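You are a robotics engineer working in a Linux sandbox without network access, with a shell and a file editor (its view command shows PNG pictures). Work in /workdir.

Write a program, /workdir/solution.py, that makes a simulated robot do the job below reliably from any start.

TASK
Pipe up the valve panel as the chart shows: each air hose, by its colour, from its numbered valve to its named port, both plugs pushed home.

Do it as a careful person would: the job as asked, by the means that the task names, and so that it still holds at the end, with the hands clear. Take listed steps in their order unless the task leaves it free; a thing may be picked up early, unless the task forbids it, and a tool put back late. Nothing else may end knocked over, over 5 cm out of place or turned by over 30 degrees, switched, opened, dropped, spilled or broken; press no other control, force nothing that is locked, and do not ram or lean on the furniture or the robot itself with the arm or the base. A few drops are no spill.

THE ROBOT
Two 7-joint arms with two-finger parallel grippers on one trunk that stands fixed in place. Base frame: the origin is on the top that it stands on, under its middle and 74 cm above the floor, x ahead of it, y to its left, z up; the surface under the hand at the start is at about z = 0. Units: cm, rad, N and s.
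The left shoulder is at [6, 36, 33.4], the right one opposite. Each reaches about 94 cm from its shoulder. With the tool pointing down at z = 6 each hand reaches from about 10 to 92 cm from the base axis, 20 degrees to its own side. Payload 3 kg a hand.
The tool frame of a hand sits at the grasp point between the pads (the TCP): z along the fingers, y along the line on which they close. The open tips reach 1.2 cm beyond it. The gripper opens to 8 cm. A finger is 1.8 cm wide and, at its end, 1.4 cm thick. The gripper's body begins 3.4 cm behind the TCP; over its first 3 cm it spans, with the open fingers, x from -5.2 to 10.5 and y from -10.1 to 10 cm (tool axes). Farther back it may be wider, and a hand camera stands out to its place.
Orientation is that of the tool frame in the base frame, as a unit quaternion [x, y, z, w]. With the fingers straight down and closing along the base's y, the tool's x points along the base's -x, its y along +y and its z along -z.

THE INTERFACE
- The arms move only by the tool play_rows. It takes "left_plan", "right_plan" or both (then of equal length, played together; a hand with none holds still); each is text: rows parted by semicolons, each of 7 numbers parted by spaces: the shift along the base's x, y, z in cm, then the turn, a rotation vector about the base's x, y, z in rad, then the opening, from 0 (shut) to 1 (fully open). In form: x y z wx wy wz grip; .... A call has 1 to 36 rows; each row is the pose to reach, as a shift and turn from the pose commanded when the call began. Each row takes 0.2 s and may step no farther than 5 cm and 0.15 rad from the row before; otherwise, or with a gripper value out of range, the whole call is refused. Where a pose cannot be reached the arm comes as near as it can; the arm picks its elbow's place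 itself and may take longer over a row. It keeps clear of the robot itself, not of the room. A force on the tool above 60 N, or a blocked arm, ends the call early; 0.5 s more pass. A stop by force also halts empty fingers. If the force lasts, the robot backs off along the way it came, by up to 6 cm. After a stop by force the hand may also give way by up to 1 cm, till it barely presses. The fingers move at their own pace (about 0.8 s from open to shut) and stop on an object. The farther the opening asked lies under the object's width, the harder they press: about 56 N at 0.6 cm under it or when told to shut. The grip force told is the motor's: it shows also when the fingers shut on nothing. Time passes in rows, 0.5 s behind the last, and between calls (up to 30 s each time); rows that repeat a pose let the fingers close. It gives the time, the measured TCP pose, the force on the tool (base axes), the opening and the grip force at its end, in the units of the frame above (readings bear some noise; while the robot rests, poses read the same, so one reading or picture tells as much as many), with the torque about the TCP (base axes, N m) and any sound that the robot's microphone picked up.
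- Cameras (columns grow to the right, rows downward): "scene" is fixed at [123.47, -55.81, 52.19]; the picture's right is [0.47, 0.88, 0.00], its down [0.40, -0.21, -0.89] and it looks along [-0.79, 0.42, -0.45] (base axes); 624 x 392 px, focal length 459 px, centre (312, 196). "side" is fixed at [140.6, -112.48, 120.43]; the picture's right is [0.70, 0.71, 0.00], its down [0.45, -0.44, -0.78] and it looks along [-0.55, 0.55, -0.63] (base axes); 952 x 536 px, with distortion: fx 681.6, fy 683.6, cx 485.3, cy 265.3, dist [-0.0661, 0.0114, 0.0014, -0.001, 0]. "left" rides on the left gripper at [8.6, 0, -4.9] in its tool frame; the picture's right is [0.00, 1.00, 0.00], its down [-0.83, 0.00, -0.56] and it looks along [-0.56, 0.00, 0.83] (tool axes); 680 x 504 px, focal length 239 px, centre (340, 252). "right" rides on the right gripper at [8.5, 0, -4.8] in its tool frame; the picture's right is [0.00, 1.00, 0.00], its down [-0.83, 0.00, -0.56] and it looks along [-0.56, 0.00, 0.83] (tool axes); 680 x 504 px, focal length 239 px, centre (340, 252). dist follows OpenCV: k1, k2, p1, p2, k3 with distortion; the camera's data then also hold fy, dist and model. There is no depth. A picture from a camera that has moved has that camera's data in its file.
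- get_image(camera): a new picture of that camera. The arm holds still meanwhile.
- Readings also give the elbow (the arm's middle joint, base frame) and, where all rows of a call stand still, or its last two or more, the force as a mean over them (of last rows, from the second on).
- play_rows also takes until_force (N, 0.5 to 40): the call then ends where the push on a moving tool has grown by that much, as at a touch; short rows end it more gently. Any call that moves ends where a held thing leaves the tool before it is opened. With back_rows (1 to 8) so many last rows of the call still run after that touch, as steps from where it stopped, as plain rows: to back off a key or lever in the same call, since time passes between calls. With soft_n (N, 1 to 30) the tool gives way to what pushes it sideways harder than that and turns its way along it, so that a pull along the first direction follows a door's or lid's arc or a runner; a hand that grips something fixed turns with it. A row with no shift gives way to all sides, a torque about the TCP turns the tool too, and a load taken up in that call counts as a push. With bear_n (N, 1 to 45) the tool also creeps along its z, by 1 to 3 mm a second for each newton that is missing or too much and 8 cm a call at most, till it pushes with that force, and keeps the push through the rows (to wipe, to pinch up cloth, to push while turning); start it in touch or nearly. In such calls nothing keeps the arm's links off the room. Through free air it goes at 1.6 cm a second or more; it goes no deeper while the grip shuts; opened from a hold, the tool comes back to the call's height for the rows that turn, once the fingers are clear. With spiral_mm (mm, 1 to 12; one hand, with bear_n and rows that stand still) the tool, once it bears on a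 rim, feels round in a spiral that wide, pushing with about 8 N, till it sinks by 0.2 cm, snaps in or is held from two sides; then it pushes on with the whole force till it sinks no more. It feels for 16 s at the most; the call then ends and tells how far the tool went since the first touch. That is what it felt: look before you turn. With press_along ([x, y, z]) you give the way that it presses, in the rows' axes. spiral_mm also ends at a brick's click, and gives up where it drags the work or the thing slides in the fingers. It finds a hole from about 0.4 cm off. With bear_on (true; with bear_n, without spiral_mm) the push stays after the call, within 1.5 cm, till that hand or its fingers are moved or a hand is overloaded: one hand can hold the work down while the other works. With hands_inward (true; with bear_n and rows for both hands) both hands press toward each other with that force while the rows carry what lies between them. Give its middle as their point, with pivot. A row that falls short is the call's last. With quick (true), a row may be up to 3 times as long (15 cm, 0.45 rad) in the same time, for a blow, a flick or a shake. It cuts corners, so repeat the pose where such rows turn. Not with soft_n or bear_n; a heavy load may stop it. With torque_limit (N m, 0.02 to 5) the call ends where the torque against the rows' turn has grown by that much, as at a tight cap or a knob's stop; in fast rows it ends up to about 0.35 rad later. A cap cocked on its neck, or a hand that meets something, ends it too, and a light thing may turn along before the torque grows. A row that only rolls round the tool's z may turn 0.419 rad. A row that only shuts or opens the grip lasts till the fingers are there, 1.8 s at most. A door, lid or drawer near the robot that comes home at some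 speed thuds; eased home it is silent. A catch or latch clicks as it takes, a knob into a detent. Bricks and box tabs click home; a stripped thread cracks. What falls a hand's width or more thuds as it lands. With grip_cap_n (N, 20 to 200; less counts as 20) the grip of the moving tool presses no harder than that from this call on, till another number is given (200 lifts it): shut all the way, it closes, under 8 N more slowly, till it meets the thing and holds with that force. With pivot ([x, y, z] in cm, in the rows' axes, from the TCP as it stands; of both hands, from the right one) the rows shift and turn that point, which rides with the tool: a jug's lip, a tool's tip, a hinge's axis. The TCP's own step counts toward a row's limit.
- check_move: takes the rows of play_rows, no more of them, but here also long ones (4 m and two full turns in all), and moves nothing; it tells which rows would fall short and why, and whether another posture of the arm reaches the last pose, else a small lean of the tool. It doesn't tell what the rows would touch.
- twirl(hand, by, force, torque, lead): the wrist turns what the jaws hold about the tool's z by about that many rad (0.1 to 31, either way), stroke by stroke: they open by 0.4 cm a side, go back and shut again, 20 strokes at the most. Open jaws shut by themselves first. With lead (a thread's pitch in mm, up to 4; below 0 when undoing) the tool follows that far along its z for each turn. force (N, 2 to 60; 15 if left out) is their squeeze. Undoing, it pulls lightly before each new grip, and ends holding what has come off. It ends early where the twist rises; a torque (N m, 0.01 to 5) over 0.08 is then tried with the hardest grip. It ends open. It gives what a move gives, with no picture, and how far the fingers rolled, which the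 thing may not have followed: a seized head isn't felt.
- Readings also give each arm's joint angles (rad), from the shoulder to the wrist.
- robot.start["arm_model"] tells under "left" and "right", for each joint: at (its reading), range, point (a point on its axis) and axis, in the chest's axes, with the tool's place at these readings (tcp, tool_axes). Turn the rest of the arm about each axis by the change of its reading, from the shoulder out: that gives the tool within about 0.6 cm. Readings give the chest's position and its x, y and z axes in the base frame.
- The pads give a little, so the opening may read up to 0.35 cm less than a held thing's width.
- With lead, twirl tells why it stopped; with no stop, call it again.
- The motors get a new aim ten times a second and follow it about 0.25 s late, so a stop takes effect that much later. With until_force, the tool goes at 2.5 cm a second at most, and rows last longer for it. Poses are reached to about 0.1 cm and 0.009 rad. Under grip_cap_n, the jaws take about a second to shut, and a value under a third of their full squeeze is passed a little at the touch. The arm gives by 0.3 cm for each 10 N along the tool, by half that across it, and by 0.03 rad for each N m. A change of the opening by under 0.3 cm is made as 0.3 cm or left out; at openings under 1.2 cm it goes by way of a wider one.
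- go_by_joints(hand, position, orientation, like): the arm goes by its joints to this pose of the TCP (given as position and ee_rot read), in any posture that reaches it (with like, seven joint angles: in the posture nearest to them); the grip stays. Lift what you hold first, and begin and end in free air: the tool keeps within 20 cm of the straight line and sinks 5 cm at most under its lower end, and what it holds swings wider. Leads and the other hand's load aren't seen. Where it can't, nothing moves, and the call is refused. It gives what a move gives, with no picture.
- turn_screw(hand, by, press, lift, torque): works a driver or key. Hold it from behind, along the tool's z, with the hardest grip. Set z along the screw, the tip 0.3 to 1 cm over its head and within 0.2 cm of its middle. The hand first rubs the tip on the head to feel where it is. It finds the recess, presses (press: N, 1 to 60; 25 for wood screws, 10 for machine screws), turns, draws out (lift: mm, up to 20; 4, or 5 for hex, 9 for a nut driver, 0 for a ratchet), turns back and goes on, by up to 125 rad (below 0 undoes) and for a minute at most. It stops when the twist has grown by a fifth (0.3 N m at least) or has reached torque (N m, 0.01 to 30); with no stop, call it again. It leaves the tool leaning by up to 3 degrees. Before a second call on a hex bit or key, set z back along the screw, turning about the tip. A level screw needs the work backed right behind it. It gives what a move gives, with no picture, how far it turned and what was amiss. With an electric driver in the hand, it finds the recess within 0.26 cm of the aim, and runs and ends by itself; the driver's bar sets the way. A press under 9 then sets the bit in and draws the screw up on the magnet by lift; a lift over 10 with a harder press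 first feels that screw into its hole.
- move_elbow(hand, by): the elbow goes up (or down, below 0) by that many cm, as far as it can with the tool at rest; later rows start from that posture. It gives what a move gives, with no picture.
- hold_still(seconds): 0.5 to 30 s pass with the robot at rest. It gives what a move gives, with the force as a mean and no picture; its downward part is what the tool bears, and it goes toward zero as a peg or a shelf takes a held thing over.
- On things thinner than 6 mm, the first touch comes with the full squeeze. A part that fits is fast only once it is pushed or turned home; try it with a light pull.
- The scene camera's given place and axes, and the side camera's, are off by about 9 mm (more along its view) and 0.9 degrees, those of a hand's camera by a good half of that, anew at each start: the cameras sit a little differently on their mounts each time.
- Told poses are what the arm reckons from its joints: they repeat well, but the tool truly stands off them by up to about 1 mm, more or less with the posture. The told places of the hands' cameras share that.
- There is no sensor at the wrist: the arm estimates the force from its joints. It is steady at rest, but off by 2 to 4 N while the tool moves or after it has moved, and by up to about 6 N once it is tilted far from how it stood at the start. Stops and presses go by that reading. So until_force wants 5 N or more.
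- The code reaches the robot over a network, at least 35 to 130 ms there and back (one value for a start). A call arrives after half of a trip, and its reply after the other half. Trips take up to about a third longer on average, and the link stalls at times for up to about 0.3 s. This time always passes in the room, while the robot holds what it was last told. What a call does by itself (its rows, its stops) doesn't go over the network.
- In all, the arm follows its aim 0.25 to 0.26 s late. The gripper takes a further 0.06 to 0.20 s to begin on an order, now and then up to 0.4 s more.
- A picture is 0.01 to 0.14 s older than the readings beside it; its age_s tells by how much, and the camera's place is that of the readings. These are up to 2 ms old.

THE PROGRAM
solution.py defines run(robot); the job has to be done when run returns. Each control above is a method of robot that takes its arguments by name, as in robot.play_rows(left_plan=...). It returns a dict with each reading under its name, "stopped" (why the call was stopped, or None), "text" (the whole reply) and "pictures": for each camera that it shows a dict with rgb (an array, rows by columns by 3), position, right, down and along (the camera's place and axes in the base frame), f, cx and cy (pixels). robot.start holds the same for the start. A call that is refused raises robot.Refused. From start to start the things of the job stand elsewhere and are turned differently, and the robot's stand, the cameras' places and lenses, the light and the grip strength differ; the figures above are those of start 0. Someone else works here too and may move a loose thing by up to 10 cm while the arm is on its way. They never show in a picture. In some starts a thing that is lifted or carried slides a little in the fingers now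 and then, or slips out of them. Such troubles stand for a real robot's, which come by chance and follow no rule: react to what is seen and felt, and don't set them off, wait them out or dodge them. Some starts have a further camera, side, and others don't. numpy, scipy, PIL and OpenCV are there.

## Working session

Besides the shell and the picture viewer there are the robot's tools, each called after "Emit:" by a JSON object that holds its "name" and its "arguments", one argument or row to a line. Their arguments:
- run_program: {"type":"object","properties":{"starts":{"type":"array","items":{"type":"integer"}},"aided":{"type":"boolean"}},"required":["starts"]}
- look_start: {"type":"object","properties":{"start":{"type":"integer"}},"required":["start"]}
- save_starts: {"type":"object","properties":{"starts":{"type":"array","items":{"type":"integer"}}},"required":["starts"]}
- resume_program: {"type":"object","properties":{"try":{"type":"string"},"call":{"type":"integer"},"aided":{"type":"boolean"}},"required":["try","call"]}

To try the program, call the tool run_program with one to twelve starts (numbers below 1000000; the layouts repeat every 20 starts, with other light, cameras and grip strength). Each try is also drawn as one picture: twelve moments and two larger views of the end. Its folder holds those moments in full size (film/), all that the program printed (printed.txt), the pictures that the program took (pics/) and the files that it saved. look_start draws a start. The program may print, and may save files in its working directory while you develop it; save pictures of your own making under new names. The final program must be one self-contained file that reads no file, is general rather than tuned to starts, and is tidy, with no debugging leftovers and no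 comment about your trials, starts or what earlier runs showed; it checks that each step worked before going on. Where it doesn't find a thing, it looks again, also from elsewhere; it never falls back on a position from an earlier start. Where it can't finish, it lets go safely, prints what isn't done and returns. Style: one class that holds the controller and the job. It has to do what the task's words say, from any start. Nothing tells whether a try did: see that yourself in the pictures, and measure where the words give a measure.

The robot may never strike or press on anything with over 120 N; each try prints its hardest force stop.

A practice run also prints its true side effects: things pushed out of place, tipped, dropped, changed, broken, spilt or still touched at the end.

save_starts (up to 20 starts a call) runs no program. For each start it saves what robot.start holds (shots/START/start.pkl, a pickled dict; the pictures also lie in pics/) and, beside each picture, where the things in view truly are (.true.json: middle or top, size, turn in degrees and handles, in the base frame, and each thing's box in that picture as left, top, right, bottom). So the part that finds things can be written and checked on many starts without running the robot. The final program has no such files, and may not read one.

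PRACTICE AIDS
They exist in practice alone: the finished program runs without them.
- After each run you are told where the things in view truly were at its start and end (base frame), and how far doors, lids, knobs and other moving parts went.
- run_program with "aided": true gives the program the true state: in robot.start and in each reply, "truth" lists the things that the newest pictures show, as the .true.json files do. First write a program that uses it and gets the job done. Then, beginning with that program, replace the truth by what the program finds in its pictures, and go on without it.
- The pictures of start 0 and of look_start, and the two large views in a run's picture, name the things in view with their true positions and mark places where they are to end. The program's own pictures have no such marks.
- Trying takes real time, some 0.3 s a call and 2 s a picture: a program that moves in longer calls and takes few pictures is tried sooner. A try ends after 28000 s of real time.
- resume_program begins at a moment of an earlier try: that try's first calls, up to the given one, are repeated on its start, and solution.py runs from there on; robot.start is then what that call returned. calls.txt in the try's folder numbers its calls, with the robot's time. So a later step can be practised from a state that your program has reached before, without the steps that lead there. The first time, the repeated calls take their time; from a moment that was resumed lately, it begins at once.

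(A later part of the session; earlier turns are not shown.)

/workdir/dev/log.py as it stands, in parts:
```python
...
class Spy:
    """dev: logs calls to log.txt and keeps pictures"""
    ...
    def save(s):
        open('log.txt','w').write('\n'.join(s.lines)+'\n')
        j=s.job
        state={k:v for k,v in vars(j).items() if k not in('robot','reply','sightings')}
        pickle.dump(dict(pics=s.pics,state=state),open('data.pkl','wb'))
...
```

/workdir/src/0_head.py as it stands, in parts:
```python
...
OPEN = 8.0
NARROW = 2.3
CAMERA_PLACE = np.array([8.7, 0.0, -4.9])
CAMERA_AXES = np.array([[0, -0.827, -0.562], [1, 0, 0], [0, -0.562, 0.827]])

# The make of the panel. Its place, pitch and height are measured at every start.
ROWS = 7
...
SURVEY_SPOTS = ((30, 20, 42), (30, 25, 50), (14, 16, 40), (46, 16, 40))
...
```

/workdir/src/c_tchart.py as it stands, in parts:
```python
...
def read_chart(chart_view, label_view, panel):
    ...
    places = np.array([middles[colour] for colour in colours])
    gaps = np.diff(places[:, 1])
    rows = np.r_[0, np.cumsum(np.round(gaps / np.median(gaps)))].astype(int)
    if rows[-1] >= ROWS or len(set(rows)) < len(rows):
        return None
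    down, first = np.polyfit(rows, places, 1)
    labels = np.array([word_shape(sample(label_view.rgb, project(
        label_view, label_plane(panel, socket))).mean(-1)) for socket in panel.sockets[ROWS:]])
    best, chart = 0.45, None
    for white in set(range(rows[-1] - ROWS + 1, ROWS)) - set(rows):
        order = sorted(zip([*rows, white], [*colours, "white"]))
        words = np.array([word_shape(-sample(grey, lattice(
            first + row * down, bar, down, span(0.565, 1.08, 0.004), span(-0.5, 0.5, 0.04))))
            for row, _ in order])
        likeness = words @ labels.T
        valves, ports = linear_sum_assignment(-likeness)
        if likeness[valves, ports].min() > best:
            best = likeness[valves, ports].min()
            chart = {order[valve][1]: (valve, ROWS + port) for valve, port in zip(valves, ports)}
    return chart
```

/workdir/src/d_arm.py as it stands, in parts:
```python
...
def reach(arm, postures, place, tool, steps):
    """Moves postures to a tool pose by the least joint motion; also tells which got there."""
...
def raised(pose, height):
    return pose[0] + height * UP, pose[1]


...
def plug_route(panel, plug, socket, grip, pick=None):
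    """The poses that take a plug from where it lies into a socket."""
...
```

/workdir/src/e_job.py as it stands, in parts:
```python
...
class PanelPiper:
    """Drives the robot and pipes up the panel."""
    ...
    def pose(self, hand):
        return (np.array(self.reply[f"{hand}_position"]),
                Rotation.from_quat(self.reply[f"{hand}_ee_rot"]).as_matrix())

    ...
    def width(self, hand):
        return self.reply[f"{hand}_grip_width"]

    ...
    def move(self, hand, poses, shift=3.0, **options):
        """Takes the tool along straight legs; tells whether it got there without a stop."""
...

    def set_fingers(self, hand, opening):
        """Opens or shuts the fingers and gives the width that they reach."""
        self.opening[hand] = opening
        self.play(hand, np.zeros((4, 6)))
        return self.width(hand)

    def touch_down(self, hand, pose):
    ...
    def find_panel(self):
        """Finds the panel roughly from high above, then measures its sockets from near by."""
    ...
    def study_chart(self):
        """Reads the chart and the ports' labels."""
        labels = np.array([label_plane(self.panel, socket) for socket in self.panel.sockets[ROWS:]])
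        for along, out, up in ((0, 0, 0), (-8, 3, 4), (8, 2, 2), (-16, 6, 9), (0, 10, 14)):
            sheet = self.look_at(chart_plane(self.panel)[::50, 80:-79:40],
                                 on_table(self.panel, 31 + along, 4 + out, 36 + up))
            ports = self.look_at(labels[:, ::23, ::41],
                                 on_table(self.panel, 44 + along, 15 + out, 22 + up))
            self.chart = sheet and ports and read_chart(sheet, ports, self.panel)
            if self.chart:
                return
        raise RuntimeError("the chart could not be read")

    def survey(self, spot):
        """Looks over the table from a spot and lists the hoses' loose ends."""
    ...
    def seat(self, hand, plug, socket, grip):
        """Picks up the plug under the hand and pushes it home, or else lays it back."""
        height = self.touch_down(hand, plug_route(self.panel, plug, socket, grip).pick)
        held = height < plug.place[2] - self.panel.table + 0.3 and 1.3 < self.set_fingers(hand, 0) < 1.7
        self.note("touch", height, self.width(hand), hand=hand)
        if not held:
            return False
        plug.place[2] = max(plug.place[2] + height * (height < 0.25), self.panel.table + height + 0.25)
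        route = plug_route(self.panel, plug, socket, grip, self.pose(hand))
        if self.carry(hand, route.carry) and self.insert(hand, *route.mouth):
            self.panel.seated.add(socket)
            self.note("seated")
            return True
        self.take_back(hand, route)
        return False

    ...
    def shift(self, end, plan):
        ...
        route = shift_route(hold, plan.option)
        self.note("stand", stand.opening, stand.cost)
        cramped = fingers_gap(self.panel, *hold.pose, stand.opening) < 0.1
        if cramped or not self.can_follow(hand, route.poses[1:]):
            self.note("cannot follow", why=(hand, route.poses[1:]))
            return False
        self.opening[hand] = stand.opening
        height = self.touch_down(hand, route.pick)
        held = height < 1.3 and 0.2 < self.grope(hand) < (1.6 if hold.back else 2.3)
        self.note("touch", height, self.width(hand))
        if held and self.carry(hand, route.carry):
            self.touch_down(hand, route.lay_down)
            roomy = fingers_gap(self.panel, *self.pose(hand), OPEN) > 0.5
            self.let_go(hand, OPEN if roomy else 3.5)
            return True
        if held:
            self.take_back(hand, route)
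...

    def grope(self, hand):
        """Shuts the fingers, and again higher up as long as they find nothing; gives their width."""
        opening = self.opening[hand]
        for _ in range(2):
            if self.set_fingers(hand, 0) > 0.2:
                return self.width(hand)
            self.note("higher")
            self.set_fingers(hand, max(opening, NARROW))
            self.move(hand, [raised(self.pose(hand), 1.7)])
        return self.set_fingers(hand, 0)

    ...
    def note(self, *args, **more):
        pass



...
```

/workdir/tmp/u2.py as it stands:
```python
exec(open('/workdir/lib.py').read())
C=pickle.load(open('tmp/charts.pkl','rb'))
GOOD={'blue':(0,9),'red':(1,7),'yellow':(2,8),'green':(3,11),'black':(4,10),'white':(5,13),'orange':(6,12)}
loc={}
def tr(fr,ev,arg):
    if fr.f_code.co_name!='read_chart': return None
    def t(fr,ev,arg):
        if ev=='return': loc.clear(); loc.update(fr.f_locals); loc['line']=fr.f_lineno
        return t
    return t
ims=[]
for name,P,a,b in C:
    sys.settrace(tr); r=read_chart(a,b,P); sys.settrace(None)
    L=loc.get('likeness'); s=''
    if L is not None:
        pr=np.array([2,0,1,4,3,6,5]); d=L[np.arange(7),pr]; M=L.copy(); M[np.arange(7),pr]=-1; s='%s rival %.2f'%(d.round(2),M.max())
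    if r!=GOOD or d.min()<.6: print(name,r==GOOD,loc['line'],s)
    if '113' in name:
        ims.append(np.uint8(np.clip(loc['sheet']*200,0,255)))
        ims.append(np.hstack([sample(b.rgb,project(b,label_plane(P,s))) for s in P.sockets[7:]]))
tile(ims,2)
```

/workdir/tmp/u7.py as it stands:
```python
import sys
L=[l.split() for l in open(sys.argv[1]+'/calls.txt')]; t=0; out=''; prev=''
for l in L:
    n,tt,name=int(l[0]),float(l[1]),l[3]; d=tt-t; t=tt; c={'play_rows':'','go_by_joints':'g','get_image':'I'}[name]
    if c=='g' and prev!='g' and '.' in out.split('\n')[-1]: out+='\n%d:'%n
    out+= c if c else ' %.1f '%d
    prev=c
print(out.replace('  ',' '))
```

View /workdir/tmp/a.png

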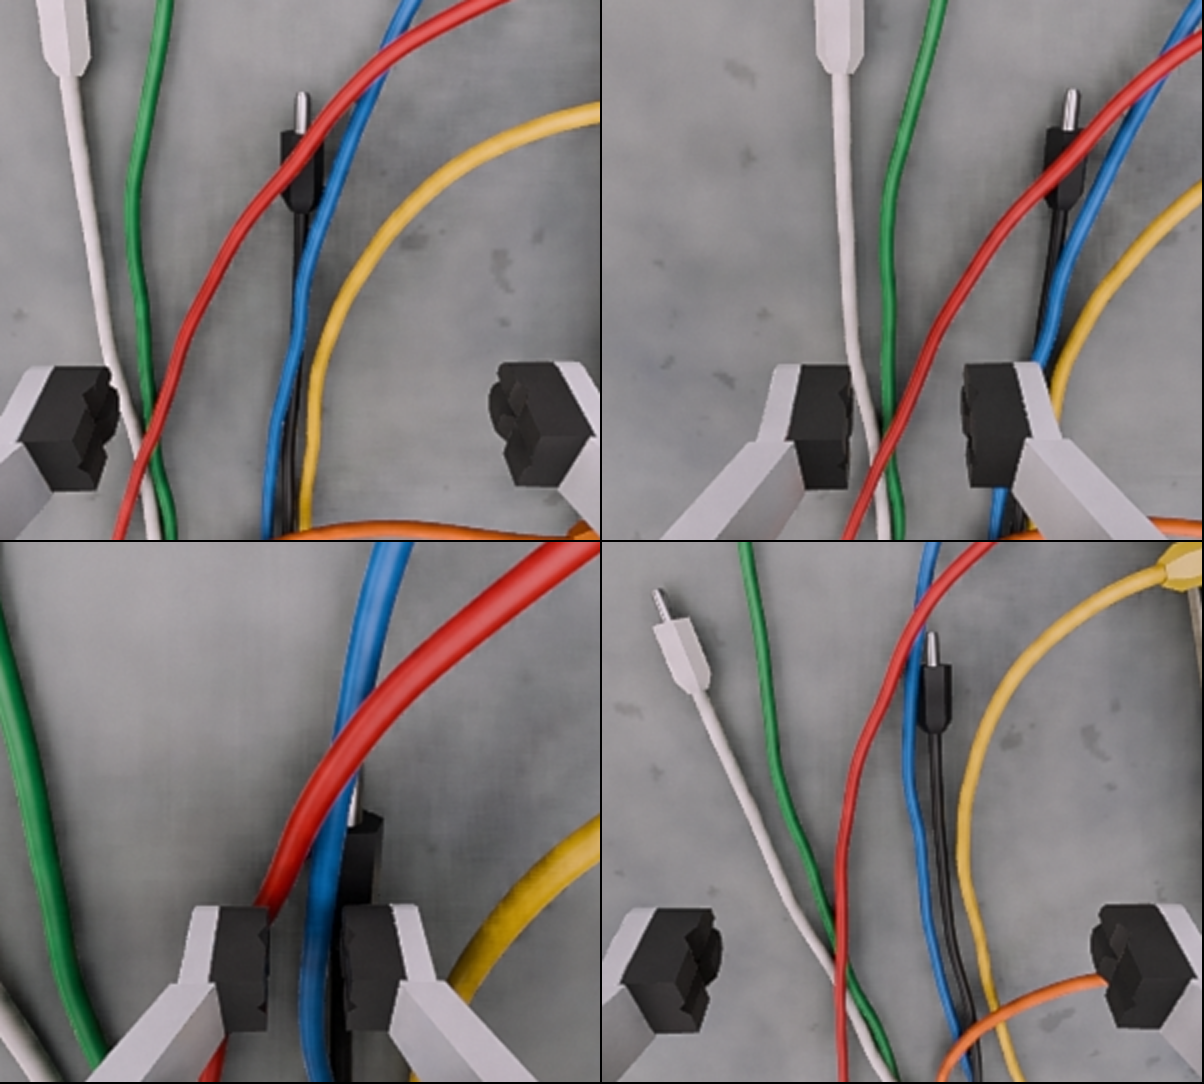

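```bash
cd /workdir && grep -n "self.note" src/e_job.py | cut -c1-170; grep -A22 -m3 " WORK " runs/015_start49/log.txt | sed -E 's/q \[[^]]*\]//' | cut -c1-200 | tail -24
```

```text
166:            self.note("snag", side, free, hand=hand, shot=True)
335:        self.note("close", plug.doubt, hemmed_in(table, plug), plug=plug, table=table)
345:                self.note("stereo", again.doubt, in_depth(plug, again).place[2] - plug.place[2], in_depth(plug, again).pitch, plug=in_depth(plug, again), table=table)
374:            self.note("cannot follow", why=(plan.hand, plug_route(self.panel, plug, end.socket, plan.grip).poses[1:]))
382:        self.note("touch", height, self.width(hand), hand=hand)
389:            self.note("seated")
418:            self.note("felt", lift, (self.pose(hand)[0] - mouth) @ self.panel.axes, hand=hand)
425:            self.note("failed", hand=hand, shot=True)
436:        self.note("opened", hand=hand)
438:        self.note("behind", hand=hand, shot=True)
441:        self.note("failed", hand=hand, shot=True)
458:            self.note("push", f"{push}/{pitch}/{yaw}", force @ self.panel.axes, home, hand=hand)
569:        self.note("close", None if place is None else place - hold.place, table=table, colour=end.colour)
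575:        self.note("stand", stand.opening, stand.cost)
578:            self.note("cannot follow", why=(hand, route.poses[1:]))
583:        self.note("touch", height, self.width(hand))
600:            self.note("higher")
625:        self.note("WORK", end.colour, end.socket, ((end.plug.place - self.panel.origin) @ self.panel.axes)[:2], wrap(end.plug.heading - self.panel.heading), end.plug.
627:            self.note("shift", (detour.hand, detour.hold.back, detour.hold.skew, detour.hold.pose[1][2, 0], detour.cost, (detour.option.step @ self.panel.axes)[:2], d
643:            self.note("INSPECT", bool(view), len(self.panel.seated))
--
# 93 WORK yellow 8 [52.99 -9.64] -1.38 0.03 66 True None t156
#    93 shift (left 0 0.40 0.34 10.18 [-1.62 -6.81] 0.00)
94 162.9 go_b l [41.39, -20.38, 19.55] F [0.7, 0.2, -0.5] w 7.98  dq 0.00   
95 166.0 go_b l [38.14, -28.99, 9.85] F [1.9, -0.4, -0.8] w 7.98  dq 0.01   
96 pic 23 left close_look/shift
#    96 close [-0.23 -0.09  0.  ]
#    96 stand 3.20 0.92
97 167.5 play l [39.84, -30.65, 2.79] F [0.7, -0.2, 0.7] w 3.15     
98 171.4 play l [39.76, -30.6, 0.86] F [1.5, 0.7, 0.9] w 3.15   {'until_force': 7}  stopped in row 17 (left hand): the force on the tool changed by as much as was asked; the commanded pose now lies on
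99 172.2 play l [39.84, -30.58, 0.95] F [0.6, -0.3, -0.4] w 3.15     
100 173.8 play l [39.84, -30.59, 0.94] F [0.6, -0.4, -0.3] w 1.48     
#    100 touch 0.13 1.48
101 175.9 play l [32.77, -30.33, 6.88] F [1.5, -0.7, -1.1] w 1.48     
#    101 carried True 1.48 inhand (0.17 -0.03 -0.88) tilt 90
102 177.0 play l [32.82, -30.28, 2.77] F [-0.6, 0.0, -1.0] w 1.48     
103 179.3 play l [32.85, -30.31, 2.24] F [0.1, -0.9, -0.4] w 1.44   {'until_force': 7}  stopped in row 8 (left hand): the force on the tool changed by as much as was asked; the commanded pose now lies
104 180.0 play l [32.84, -30.25, 2.25] F [-0.2, -1.8, 1.1] w 1.44     
105 182.4 play l [32.8, -30.21, 2.2] F [0.7, -0.3, -0.5] w 7.98     
106 184.8 play l [32.61, -29.74, 6.62] F [0.6, -0.3, -1.0] w 7.98   {'until_force': 14}  
107 188.1 play l [32.1, -28.28, 13.27] F [1.1, 0.3, -1.2] w 7.98   {'until_force': 14}  
108 pic 24 left snagged_side/let_go
109 192.4 go_b l [37.19, -13.79, 25.23] F [-0.3, -0.8, -0.7] w 7.98  dq 0.02   
110 194.8 go_b l [32.34, -9.05, 33.64] F [0.5, 0.6, -0.4] w 7.98  dq 0.03   
```

```bash
cd /workdir && cat > tmp/u8.py <<'E'
import re,glob,sys,collections,numpy as np
R=[]
for f in sorted(glob.glob(f'runs/{sys.argv[1]}_*/log.txt')):
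    rounds=re.split(r'\n(?=# \d+ WORK)',open(f).read())[1:]
    for r in rounds:
        L=r.split('\n'); k=[i for i,l in enumerate(L) if "'until_force': 7" in l]
        t=[l for l in L if l.startswith('#') and ' touch ' in l]
        if not k or not t: continue
        k=k[0]; h=float(t[0].split()[3]); w=float(t[0].split()[4]); kind='shift' if ' shift ' in r else 'plug'
        stopped='stopped' in L[k]; m=re.search(r'F \[([^]]*)\]',L[k+2]); F=np.linalg.norm(eval(m[1])) if m else -1
        ok=' seated' in r if kind=='plug' else 'carried True' in r
        hem=bool(re.search(r'close [\d.]+ True',r)); c=re.search(r'stand [\d.]+ ([\d.]+)',r)
        R.append((f[5:-8],L[k].split()[0],kind,stopped,h,w,F,ok,hem if kind=='plug' else float(c[1])))
for kind in('plug','shift'):
    for lo,hi in((-1,.25),(.25,.45),(.45,.7),(.7,1.05),(1.05,1.3),(1.3,9)):
        for st in(True,False):
            S=[r for r in R if r[2]==kind and lo<=r[4]<hi and r[3]==st]
            if S: print(kind,lo,hi,'stopped' if st else 'free','n',len(S),'shut',sum(r[6]>=0 for r in S),'ok',sum(r[7] for r in S),'Fmax %.0f'%max(r[6] for r in S),'hem/cost %.1f'%np.mean([r[8] for r in S]))
S=[r for r in R if r[2]=='plug' and r[8]]; print('hemmed',len(S),sum(r[7] for r in S),'trod',sum(r[3] and r[4]>.25 for r in S))
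E
python3 tmp/u8.py '01[45]'; python3 tmp/u7.py runs/017_start114 | cut -c1-75
```

```text
plug -1 0.25 stopped n 253 shut 253 ok 250 Fmax 7 hem/cost 0.1
plug 0.25 0.45 stopped n 6 shut 6 ok 3 Fmax 6 hem/cost 0.7
plug 0.25 0.45 free n 10 shut 10 ok 9 Fmax 4 hem/cost 0.1
plug 0.45 0.7 stopped n 61 shut 61 ok 54 Fmax 8 hem/cost 1.0
plug 0.45 0.7 free n 7 shut 7 ok 3 Fmax 8 hem/cost 0.9
plug 0.7 1.05 stopped n 22 shut 20 ok 8 Fmax 20 hem/cost 1.0
plug 0.7 1.05 free n 7 shut 7 ok 6 Fmax 3 hem/cost 1.0
plug 1.05 1.3 stopped n 15 shut 0 ok 0 Fmax -1 hem/cost 1.0
plug 1.3 9 stopped n 18 shut 1 ok 0 Fmax 8 hem/cost 1.0
plug 1.3 9 free n 2 shut 2 ok 2 Fmax 3 hem/cost 1.0
shift -1 0.25 stopped n 257 shut 257 ok 248 Fmax 14 hem/cost 3.5
shift 0.25 0.45 stopped n 5 shut 5 ok 5 Fmax 5 hem/cost 5.6
shift 0.45 0.7 stopped n 18 shut 18 ok 16 Fmax 7 hem/cost 12.6
shift 0.7 1.05 stopped n 3 shut 3 ok 2 Fmax 7 hem/cost 12.8
shift 1.05 1.3 stopped n 6 shut 6 ok 3 Fmax 6 hem/cost 29.1
shift 1.3 9 stopped n 6 shut 1 ok 0 Fmax 3 hem/cost 5.6
shift 1.3 9 free n 1 shut 0 ok 0 Fmax -1 hem/cost 0.9
hemmed 159 94 trod 119
 1.4 1.6 2.9 3.1 II
7:g 0.7 
9:ggIggIggIggIggg 0.8 I
26:ggIgIgIgggggIggIgIggIgIgggIgggIgIggIggI 3.4 4.0 0.8 2.2 8.2 2.1 3.3 0.8 
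77:ggg 0.8 I
82:ggI 3.6 4.0 0.8 1.6 5.4 2.2 3.3 0.7 2.0 2.4 3.6 I
97:ggIgggggggI 4.8 4.3 0.8 2.0 12.8 2.1 3.7 0.8 2.0 2.2 3.1 I
120:gIggI 1.2 I 1.0 3.6 4.0 0.7 1.6 8.7 1.0 3.3 2.0 2.0 1.9 2.0 2.4 1.9 2.5
143:ggIggI 1.8 I 1.1 3.5 3.3 0.8 1.6 10.4 1.0 5.6 2.0 2.0 1.9 1.6 2.3 2.0 2
167:ggIggI 1.2 I 1.2 3.6 4.0 0.7 1.6 12.1 1.0 7.8 2.0 2.0 1.9 2.0 2.0 1.9 2
195:gIgI 1.1 I 1.3 3.5 3.1 0.8 1.6 10.4 1.0 5.0 2.0 1.9 2.0 1.6 2.3 1.8 2.4
217:ggIgggggg 1.2 
227:gg 0.7 
230:gg 0.9 
233:ggggIggggI 1.8 I 1.0 3.7 3.4 0.7 1.6 13.5 1.0 8.7 2.0 2.0 2.0 2.0 2.0 2
262:gggIgggggI 2.3 I 1.3 3.5 3.6 0.7 1.6 11.0 1.0 10.9 2.0 2.0 1.9 2.0 2.0 
294:g 0.8 I
297:gggggI 4.0 3.9 0.8 1.6 8.1 2.4 3.2 0.8 3.0 2.2 4.0 I
315:g 0.8 I
318:gggI 1.0 I 1.2 3.6 3.9 0.8 1.6 12.1 1.1 5.2 2.0 2.0 1.9 2.0 2.4 2.1 2.6
340:ggIggI 1.1 I 1.2 3.6 3.9 0.8 1.6 15.8 1.0 3.4 2.0 2.0 1.9 1.6 2.4 1.9 2
364:gggIggI 1.8 I 1.2 3.4 4.0 0.8 1.6 11.5 1.0 7.1 2.0 2.0 2.0 1.5 2.4 2.1 
389:ggIggggI 1.2 I 1.2 3.5 3.2 0.8 1.5 16.2 1.0 5.4 1.9 2.0 1.6 2.3 2.0 2.4
414:g 0.8 
416:gIgg 1.8 I 1.4 I 1.2 
425:gg 2.2 I 1.4 I 1.0 
432:ggIggI 1.3 I 1.2 4.3 2.4 0.8 2.4 1.9 3.4 I
448:ggIg 0.8 
453:ggI 3.4 4.0 0.8 1.8 4.1 2.2 3.7 0.8 2.1 2.4 3.8 I
468:ggIggI 1.2 I 1.2 3.6 3.8 0.7 1.6 11.7 0.9 5.0 2.0 2.0 1.9 2.0 1.6 2.3 2
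493:gggIggI 3.4 3.5 0.7 1.8 1.8 0.8 1.7 1.8 0.9 1.8 1.5 2.6 1.9 2.4 I
515:ggIggI 1.1 I 1.3 3.5 2.0 0.8 2.4 1.9 3.4 I
531:ggIggI 3.5 3.0 0.9 1.5 6.5 2.1 3.7 0.7 2.2 2.4 3.7 I
549:ggIggI 3.4 3.8 0.7 2.0 5.4 2.1 3.9 0.7 2.0 2.4 3.8 I
567:ggIgggI 1.9 I 1.8 3.6 3.7 0.8 1.5 15.5 1.0 9.1 2.0 2.0 2.0 1.5 2.4 2.0 
592:ggIggI 1.3 I 1.8 3.7 4.1 0.7 1.8 13.0 1.0 5.1 1.9 2.0 2.0 2.0 1.5 2.4 2
617:gggIggI 1.2 I 1.0 3.6 4.0 0.7 1.6 13.9 1.0 3.4 2.0 1.9 2.0 1.6 2.3 2.1 
642:gIggI
```

```bash
cd /workdir && cat > dev/probe2.py <<'E'
import numpy as np
def run(robot):
    def play(rows,**k):
        r=robot.play_rows(right_plan=rows,**k)
        print(r['t'],r['right_position'],'F',r['right_contact_force'],r.get('right_mean force'),'w',r['right_grip_width'],r['right_grasp_force'],(r['stopped'] or '')[:90]); return r
    r=robot.start; print(r['right_position'],r['right_contact_force'],r['right_grip_width'],(r['stopped'] or '')[:90])
    g=2.3/8; row=lambda g,z=0:'0 0 %.3f 0 0 0 %.4f'%(z,g)
    VARIANT
E
sed 's/VARIANT/play(row(g,-.05)); play(";".join([row(0)]*4))/' dev/probe2.py > solution.py
```

```text
(no output)
```

Emit:
{"name": "resume_program", "arguments": {
  "try": "017_start116",
  "call": 336
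}}

```text
start 116: the program ran to its end; ended at 751 s after 2 calls; force stops 0; side effects: vp hose black a is still touched; vp hose blue is still touched; vp hose red is still touched; picture: runs/019_start116/film.png
truly, at the start (base frame, cm): blue air hose middle [29.9, -7.0, -0.3]; blue hose plug middle [28.6, 22.7, 0.0], turned -4.0 degrees; blue hose plug middle [34.6, -37.3, 0.0], turned 6.0 degrees; red air hose middle [20.4, -16.6, -0.3]; red hose plug middle [16.3, 14.8, 0.0], turned 149.0 degrees; red hose plug middle [26.2, -47.5, 0.0], turned 148.0 degrees; yellow air hose middle [34.6, -15.8, -0.1]; yellow hose plug middle [31.9, 14.0, 0.0], turned -116.0 degrees; yellow hose plug middle [43.6, -46.0, 0.0], turned 71.0 degrees; green air hose middle [26.3, -0.3, 0.0]; green hose plug middle [15.1, 27.8, 0.1], turned -62.0 degrees; green hose plug middle [34.4, -29.9, 0.0], turned 55.0 degrees; black air hose middle [37.6, 3.4, -0.3]; black hose plug middle [33.4, 34.9, 0.0], turned 81.0 degrees; black hose plug middle [41.7, -28.0, 0.0], turned 90.0 degrees; white air hose middle [26.0, -9.3, -0.3]
truly, at the end (base frame, cm): blue air hose middle [31.6, -2.1, 0.6]; blue hose plug middle [40.3, 24.3, 3.3], turned 56.0 degrees; blue hose plug middle [35.3, -32.9, 0.0], turned 134.0 degrees; red air hose middle [26.5, -3.8, 0.5]; red hose plug middle [40.9, 20.2, 3.3], turned 18.0 degrees; red hose plug middle [23.6, -34.5, 0.0], turned 9.0 degrees; yellow air hose middle [34.3, -10.0, 0.3]; yellow hose plug middle [41.6, 16.0, 3.3], turned -36.0 degrees; yellow hose plug middle [38.0, -41.0, 0.0], turned -177.0 degrees; green air hose middle [25.8, 2.1, -0.3]; green hose plug middle [27.3, 33.3, 0.0], turned -13.0 degrees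; green hose plug middle [31.6, -28.7, 0.0], turned 72.0 degrees; black air hose middle [29.8, -18.9, 0.0]; black hose plug middle [30.5, 12.3, 0.0], turned 3.0 degrees; black hose plug middle [31.5, -50.4, 0.0], turned -162.0 degrees; white air hose middle [30.0, -13.5, 0.5]
[29.85, 10.89, 1.5] [-0.6, -0.4, 1.7] 2.34 stopped in row 14 (right hand): the force on the tool changed by as much as was asked; the
744.9 [29.82, 10.9, 1.48] F [0.0, -0.4, 2.3] None w 2.34 0.7 
751.1 [29.81, 10.99, 1.98] F [0.0, 0.6, 14.1] [-0.76, -0.95, 7.18] w 0.76 31.1
```

```bash
cd /workdir && sed 's/VARIANT/play(row(g,-.05)); play(row(0),grip_cap_n=20); play(";".join([row(0)]*4)); play(";".join([row(0)]*4)); play(";".join([row(g)]*4),grip_cap_n=200); play(row(0)); play(row(0)); play(row(0))/' dev/probe2.py > solution.py
```

```text
(no output)
```

Emit:
{"name": "resume_program", "arguments": {
  "try": "017_start116",
  "call": 336
}}

```text
start 116: the program ran to its end; ended at 762 s after 8 calls; force stops 0; side effects: vp hose black a is still touched; vp hose blue is still touched; vp hose red is still touched; picture: runs/020_start116/film.png
truly, at the start (base frame, cm): blue air hose middle [29.9, -7.0, -0.3]; blue hose plug middle [28.6, 22.7, 0.0], turned -4.0 degrees; blue hose plug middle [34.6, -37.3, 0.0], turned 6.0 degrees; red air hose middle [20.4, -16.6, -0.3]; red hose plug middle [16.3, 14.8, 0.0], turned 149.0 degrees; red hose plug middle [26.2, -47.5, 0.0], turned 148.0 degrees; yellow air hose middle [34.6, -15.8, -0.1]; yellow hose plug middle [31.9, 14.0, 0.0], turned -116.0 degrees; yellow hose plug middle [43.6, -46.0, 0.0], turned 71.0 degrees; green air hose middle [26.3, -0.3, 0.0]; green hose plug middle [15.1, 27.8, 0.1], turned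 -62.0 degrees; green hose plug middle [34.4, -29.9, 0.0], turned 55.0 degrees; black air hose middle [37.6, 3.4, -0.3]; black hose plug middle [33.4, 34.9, 0.0], turned 81.0 degrees; black hose plug middle [41.7, -28.0, 0.0], turned 90.0 degrees; white air hose middle [26.0, -9.3, -0.3]
truly, at the end (base frame, cm): blue air hose middle [31.9, -2.3, 0.4]; blue hose plug middle [40.3, 24.3, 3.3], turned 55.0 degrees; blue hose plug middle [35.3, -33.3, 0.0], turned 130.0 degrees; red air hose middle [26.4, -4.1, 0.4]; red hose plug middle [40.9, 20.2, 3.3], turned 18.0 degrees; red hose plug middle [23.6, -34.9, 0.0], turned 17.0 degrees; yellow air hose middle [34.3, -10.0, 0.3]; yellow hose plug middle [41.6, 16.0, 3.3], turned -36.0 degrees; yellow hose plug middle [38.0, -41.0, 0.0], turned -177.0 degrees; green air hose middle [25.8, 2.1, -0.3]; green hose plug middle [27.3, 33.3, 0.0], turned -35.0 degrees; green hose plug middle [31.6, -28.7, 0.0], turned 102.0 degrees; black air hose middle [30.1, -19.1, 0.0]; black hose plug middle [30.2, 12.3, 0.1], turned -14.0 degrees; black hose plug middle [31.5, -50.5, 0.0], turned -162.0 degrees; white air hose middle [30.0, -13.5, 0.5]
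[29.85, 10.89, 1.5] [-0.6, -0.4, 1.7] 2.34 stopped in row 14 (right hand): the force on the tool changed by as much as was asked; the
744.9 [29.82, 10.9, 1.48] F [0.0, -0.4, 2.3] None w 2.34 0.7 
750.5 [29.82, 10.89, 1.49] F [-0.2, -0.7, 3.4] [-0.32, -0.58, 3.46] w 1.73 18.0 
751.9 [29.83, 10.88, 1.49] F [-0.3, -0.7, 3.1] [-0.24, -0.6, 3.27] w 1.73 17.4 
753.2 [29.83, 10.88, 1.49] F [-0.2, -0.5, 3.1] [-0.21, -0.59, 3.2] w 1.73 17.4 
754.8 [29.82, 10.9, 1.45] F [-0.8, 0.2, 1.3] [-0.6, 0.12, 1.87] w 2.36 1.2 
760.3 [29.81, 10.91, 1.53] F [-0.9, 0.1, 3.6] [-0.96, 0.16, 3.76] w 1.57 31.1 
761.1 [29.81, 10.91, 1.53] F [-0.9, 0.2, 3.7] [-1.01, 0.18, 3.75] w 1.57 30.5 
761.8 [29.81, 10.91, 1.53] F [-1.0, 0.3, 3.5] [-0.99, 0.15, 3.72] w 1.57 31.0
```

```bash
cd /workdir && python3 - <<'E'
def sub(p,old,new):
    s=open(p).read(); assert s.count(old)==1,(p,old,s.count(old)); open(p,'w').write(s.replace(old,new))
J='src/e_job.py'
sub(J,'''    def set_fingers(self, hand, opening):
        """Opens or shuts the fingers and gives the width that they reach."""
        self.opening[hand] = opening
        self.play(hand, np.zeros((4, 6)))
        return self.width(hand)
''','''    def set_fingers(self, hand, opening, **options):
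        """Opens or shuts the fingers and gives the width that they reach."""
        self.opening[hand] = opening
        self.play(hand, np.zeros((4, 6)), **options)
        return self.width(hand)

    def take_hold(self, hand, height):
        """Shuts fingers that stand this high over the table and gives their width.

        Off the table they may stand on another hose, which a hard squeeze would wedge under them.
        So there they grip lightly and rise a little first.
        """
        if height < 0.25:
            return self.set_fingers(hand, 0)
        self.set_fingers(hand, 0, grip_cap_n=LIGHT_GRIP)
        self.move(hand, [raised(self.pose(hand), 0.8)], 0.3)
        return self.set_fingers(hand, 0, grip_cap_n=FULL_GRIP)
''')
sub('src/0_head.py','NARROW = 2.3\n','NARROW = 2.3\nLIGHT_GRIP = 20\nFULL_GRIP = 200\n')
sub(J,'''        held = height < plug.place[2] - self.panel.table + 0.3 and 1.3 < self.set_fingers(hand, 0) < 1.7
''','''        pick = self.pose(hand)
        held = height < plug.place[2] - self.panel.table + 0.3 and 1.3 < self.take_hold(hand, height) < 1.7
''')
sub(J,'plug_route(self.panel, plug, socket, grip, self.pose(hand))','plug_route(self.panel, plug, socket, grip, pick)')
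sub(J,'self.grope(hand) <','self.grope(hand, height) <')
s=open(J).read(); a=s.index('    def grope'); b=s.index('    # ----',a)
s=s[:a]+'''    def grope(self, hand, height):
        """Shuts the fingers, and again higher up as long as they find nothing; gives their width."""
        opening = self.opening[hand]
        self.take_hold(hand, height)
        for _ in range(2):
            if self.width(hand) > 0.2:
                break
            self.note("higher")
            self.set_fingers(hand, max(opening, NARROW))
            self.move(hand, [raised(self.pose(hand), 1.7)])
            self.set_fingers(hand, 0)
        return self.width(hand)

'''+s[b:]
open(J,'w').write(s)
sub(J,'((0, 0, 0), (-8, 3, 4), (8, 2, 2), (-16, 6, 9), (0, 10, 14))','((0, 0, 0), (2, -1, -3), (-8, 3, 4), (8, 2, 2), (-16, 6, 9), (0, 10, 14))')
sub(J,'''            if self.chart:
                return
        raise''','''            if self.chart:
                return
            self.hands.reverse()
        raise''')
sub(J,'''"""Reads the chart and the ports' labels."""''','''"""Reads the chart and the ports' labels, if need be from elsewhere and with the other hand."""''')
C='src/c_tchart.py'
sub(C,'best, chart = 0.45, None','best, chart = 0, None')
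sub(C,'''        if likeness[valves, ports].min() > best:
            best = likeness[valves, ports].min()
''','''        fits = likeness[valves, ports]
        if (fits > 0.45).sum() >= ROWS - 1 and fits.sum() > best:
            best = fits.sum()
''')
s=open('src/d_arm.py').read(); open('src/d_arm.py','w').write(s.rstrip()+'\n\n\n')
E
export OMP_NUM_THREADS=1; python3 tmp/u2.py | grep -E "False"
cat > dev/front.py <<'E'
wrap=lambda a:(a+np.pi)%(2*np.pi)-np.pi
CAP=400
def run(robot):
    spy=Spy(robot); j=spy.job=PanelPiper(spy)
    GOOD={'blue':(0,9),'red':(1,7),'yellow':(2,8),'green':(3,11),'black':(4,10),'white':(5,13),'orange':(6,12)}
    out=[]
    try:
        j.find_panel(); out.append('hands %d views %d/%d'%(len(j.hands),len(j.socket_views),len(spy.pics)-2)); n=len(spy.pics)
        j.study_chart(); out.append('chart %s %d'%(j.chart==GOOD,len(spy.pics)-n))
        for k in range(2):
            E=j.survey(SURVEY_SPOTS[0]); out.append('| %s %d'%(j.hands[0][0],len(E)))
            out+=['%s%d:%d/%.2f'%(e.colour[:3],e.socket,len(e.line),e.plug.doubt) for e in E if not 58<len(e.line)<71 or e.plug.doubt>.35]
            j.hands.reverse()
    except Exception as e: out.append(repr(e))
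    finally:
        open('front.txt','w').write(' '.join(out)+'\n'); spy.save()
E
./build.sh dev/front.py
```

```text
017_start113.8 False 65 [0.35 0.71 0.82 0.36 0.7  0.53 0.4 ] rival 0.28
011_start0.8 False 65 [0.44 0.84 0.85 0.32 0.58 0.69 0.52] rival 0.28
011_start4.8 False 65 [0.26 0.58 0.74 0.46 0.58 0.43 0.44] rival 0.24
011_start5.6 False 65 [0.47 0.6  0.86 0.28 0.59 0.39 0.43] rival 0.37
```

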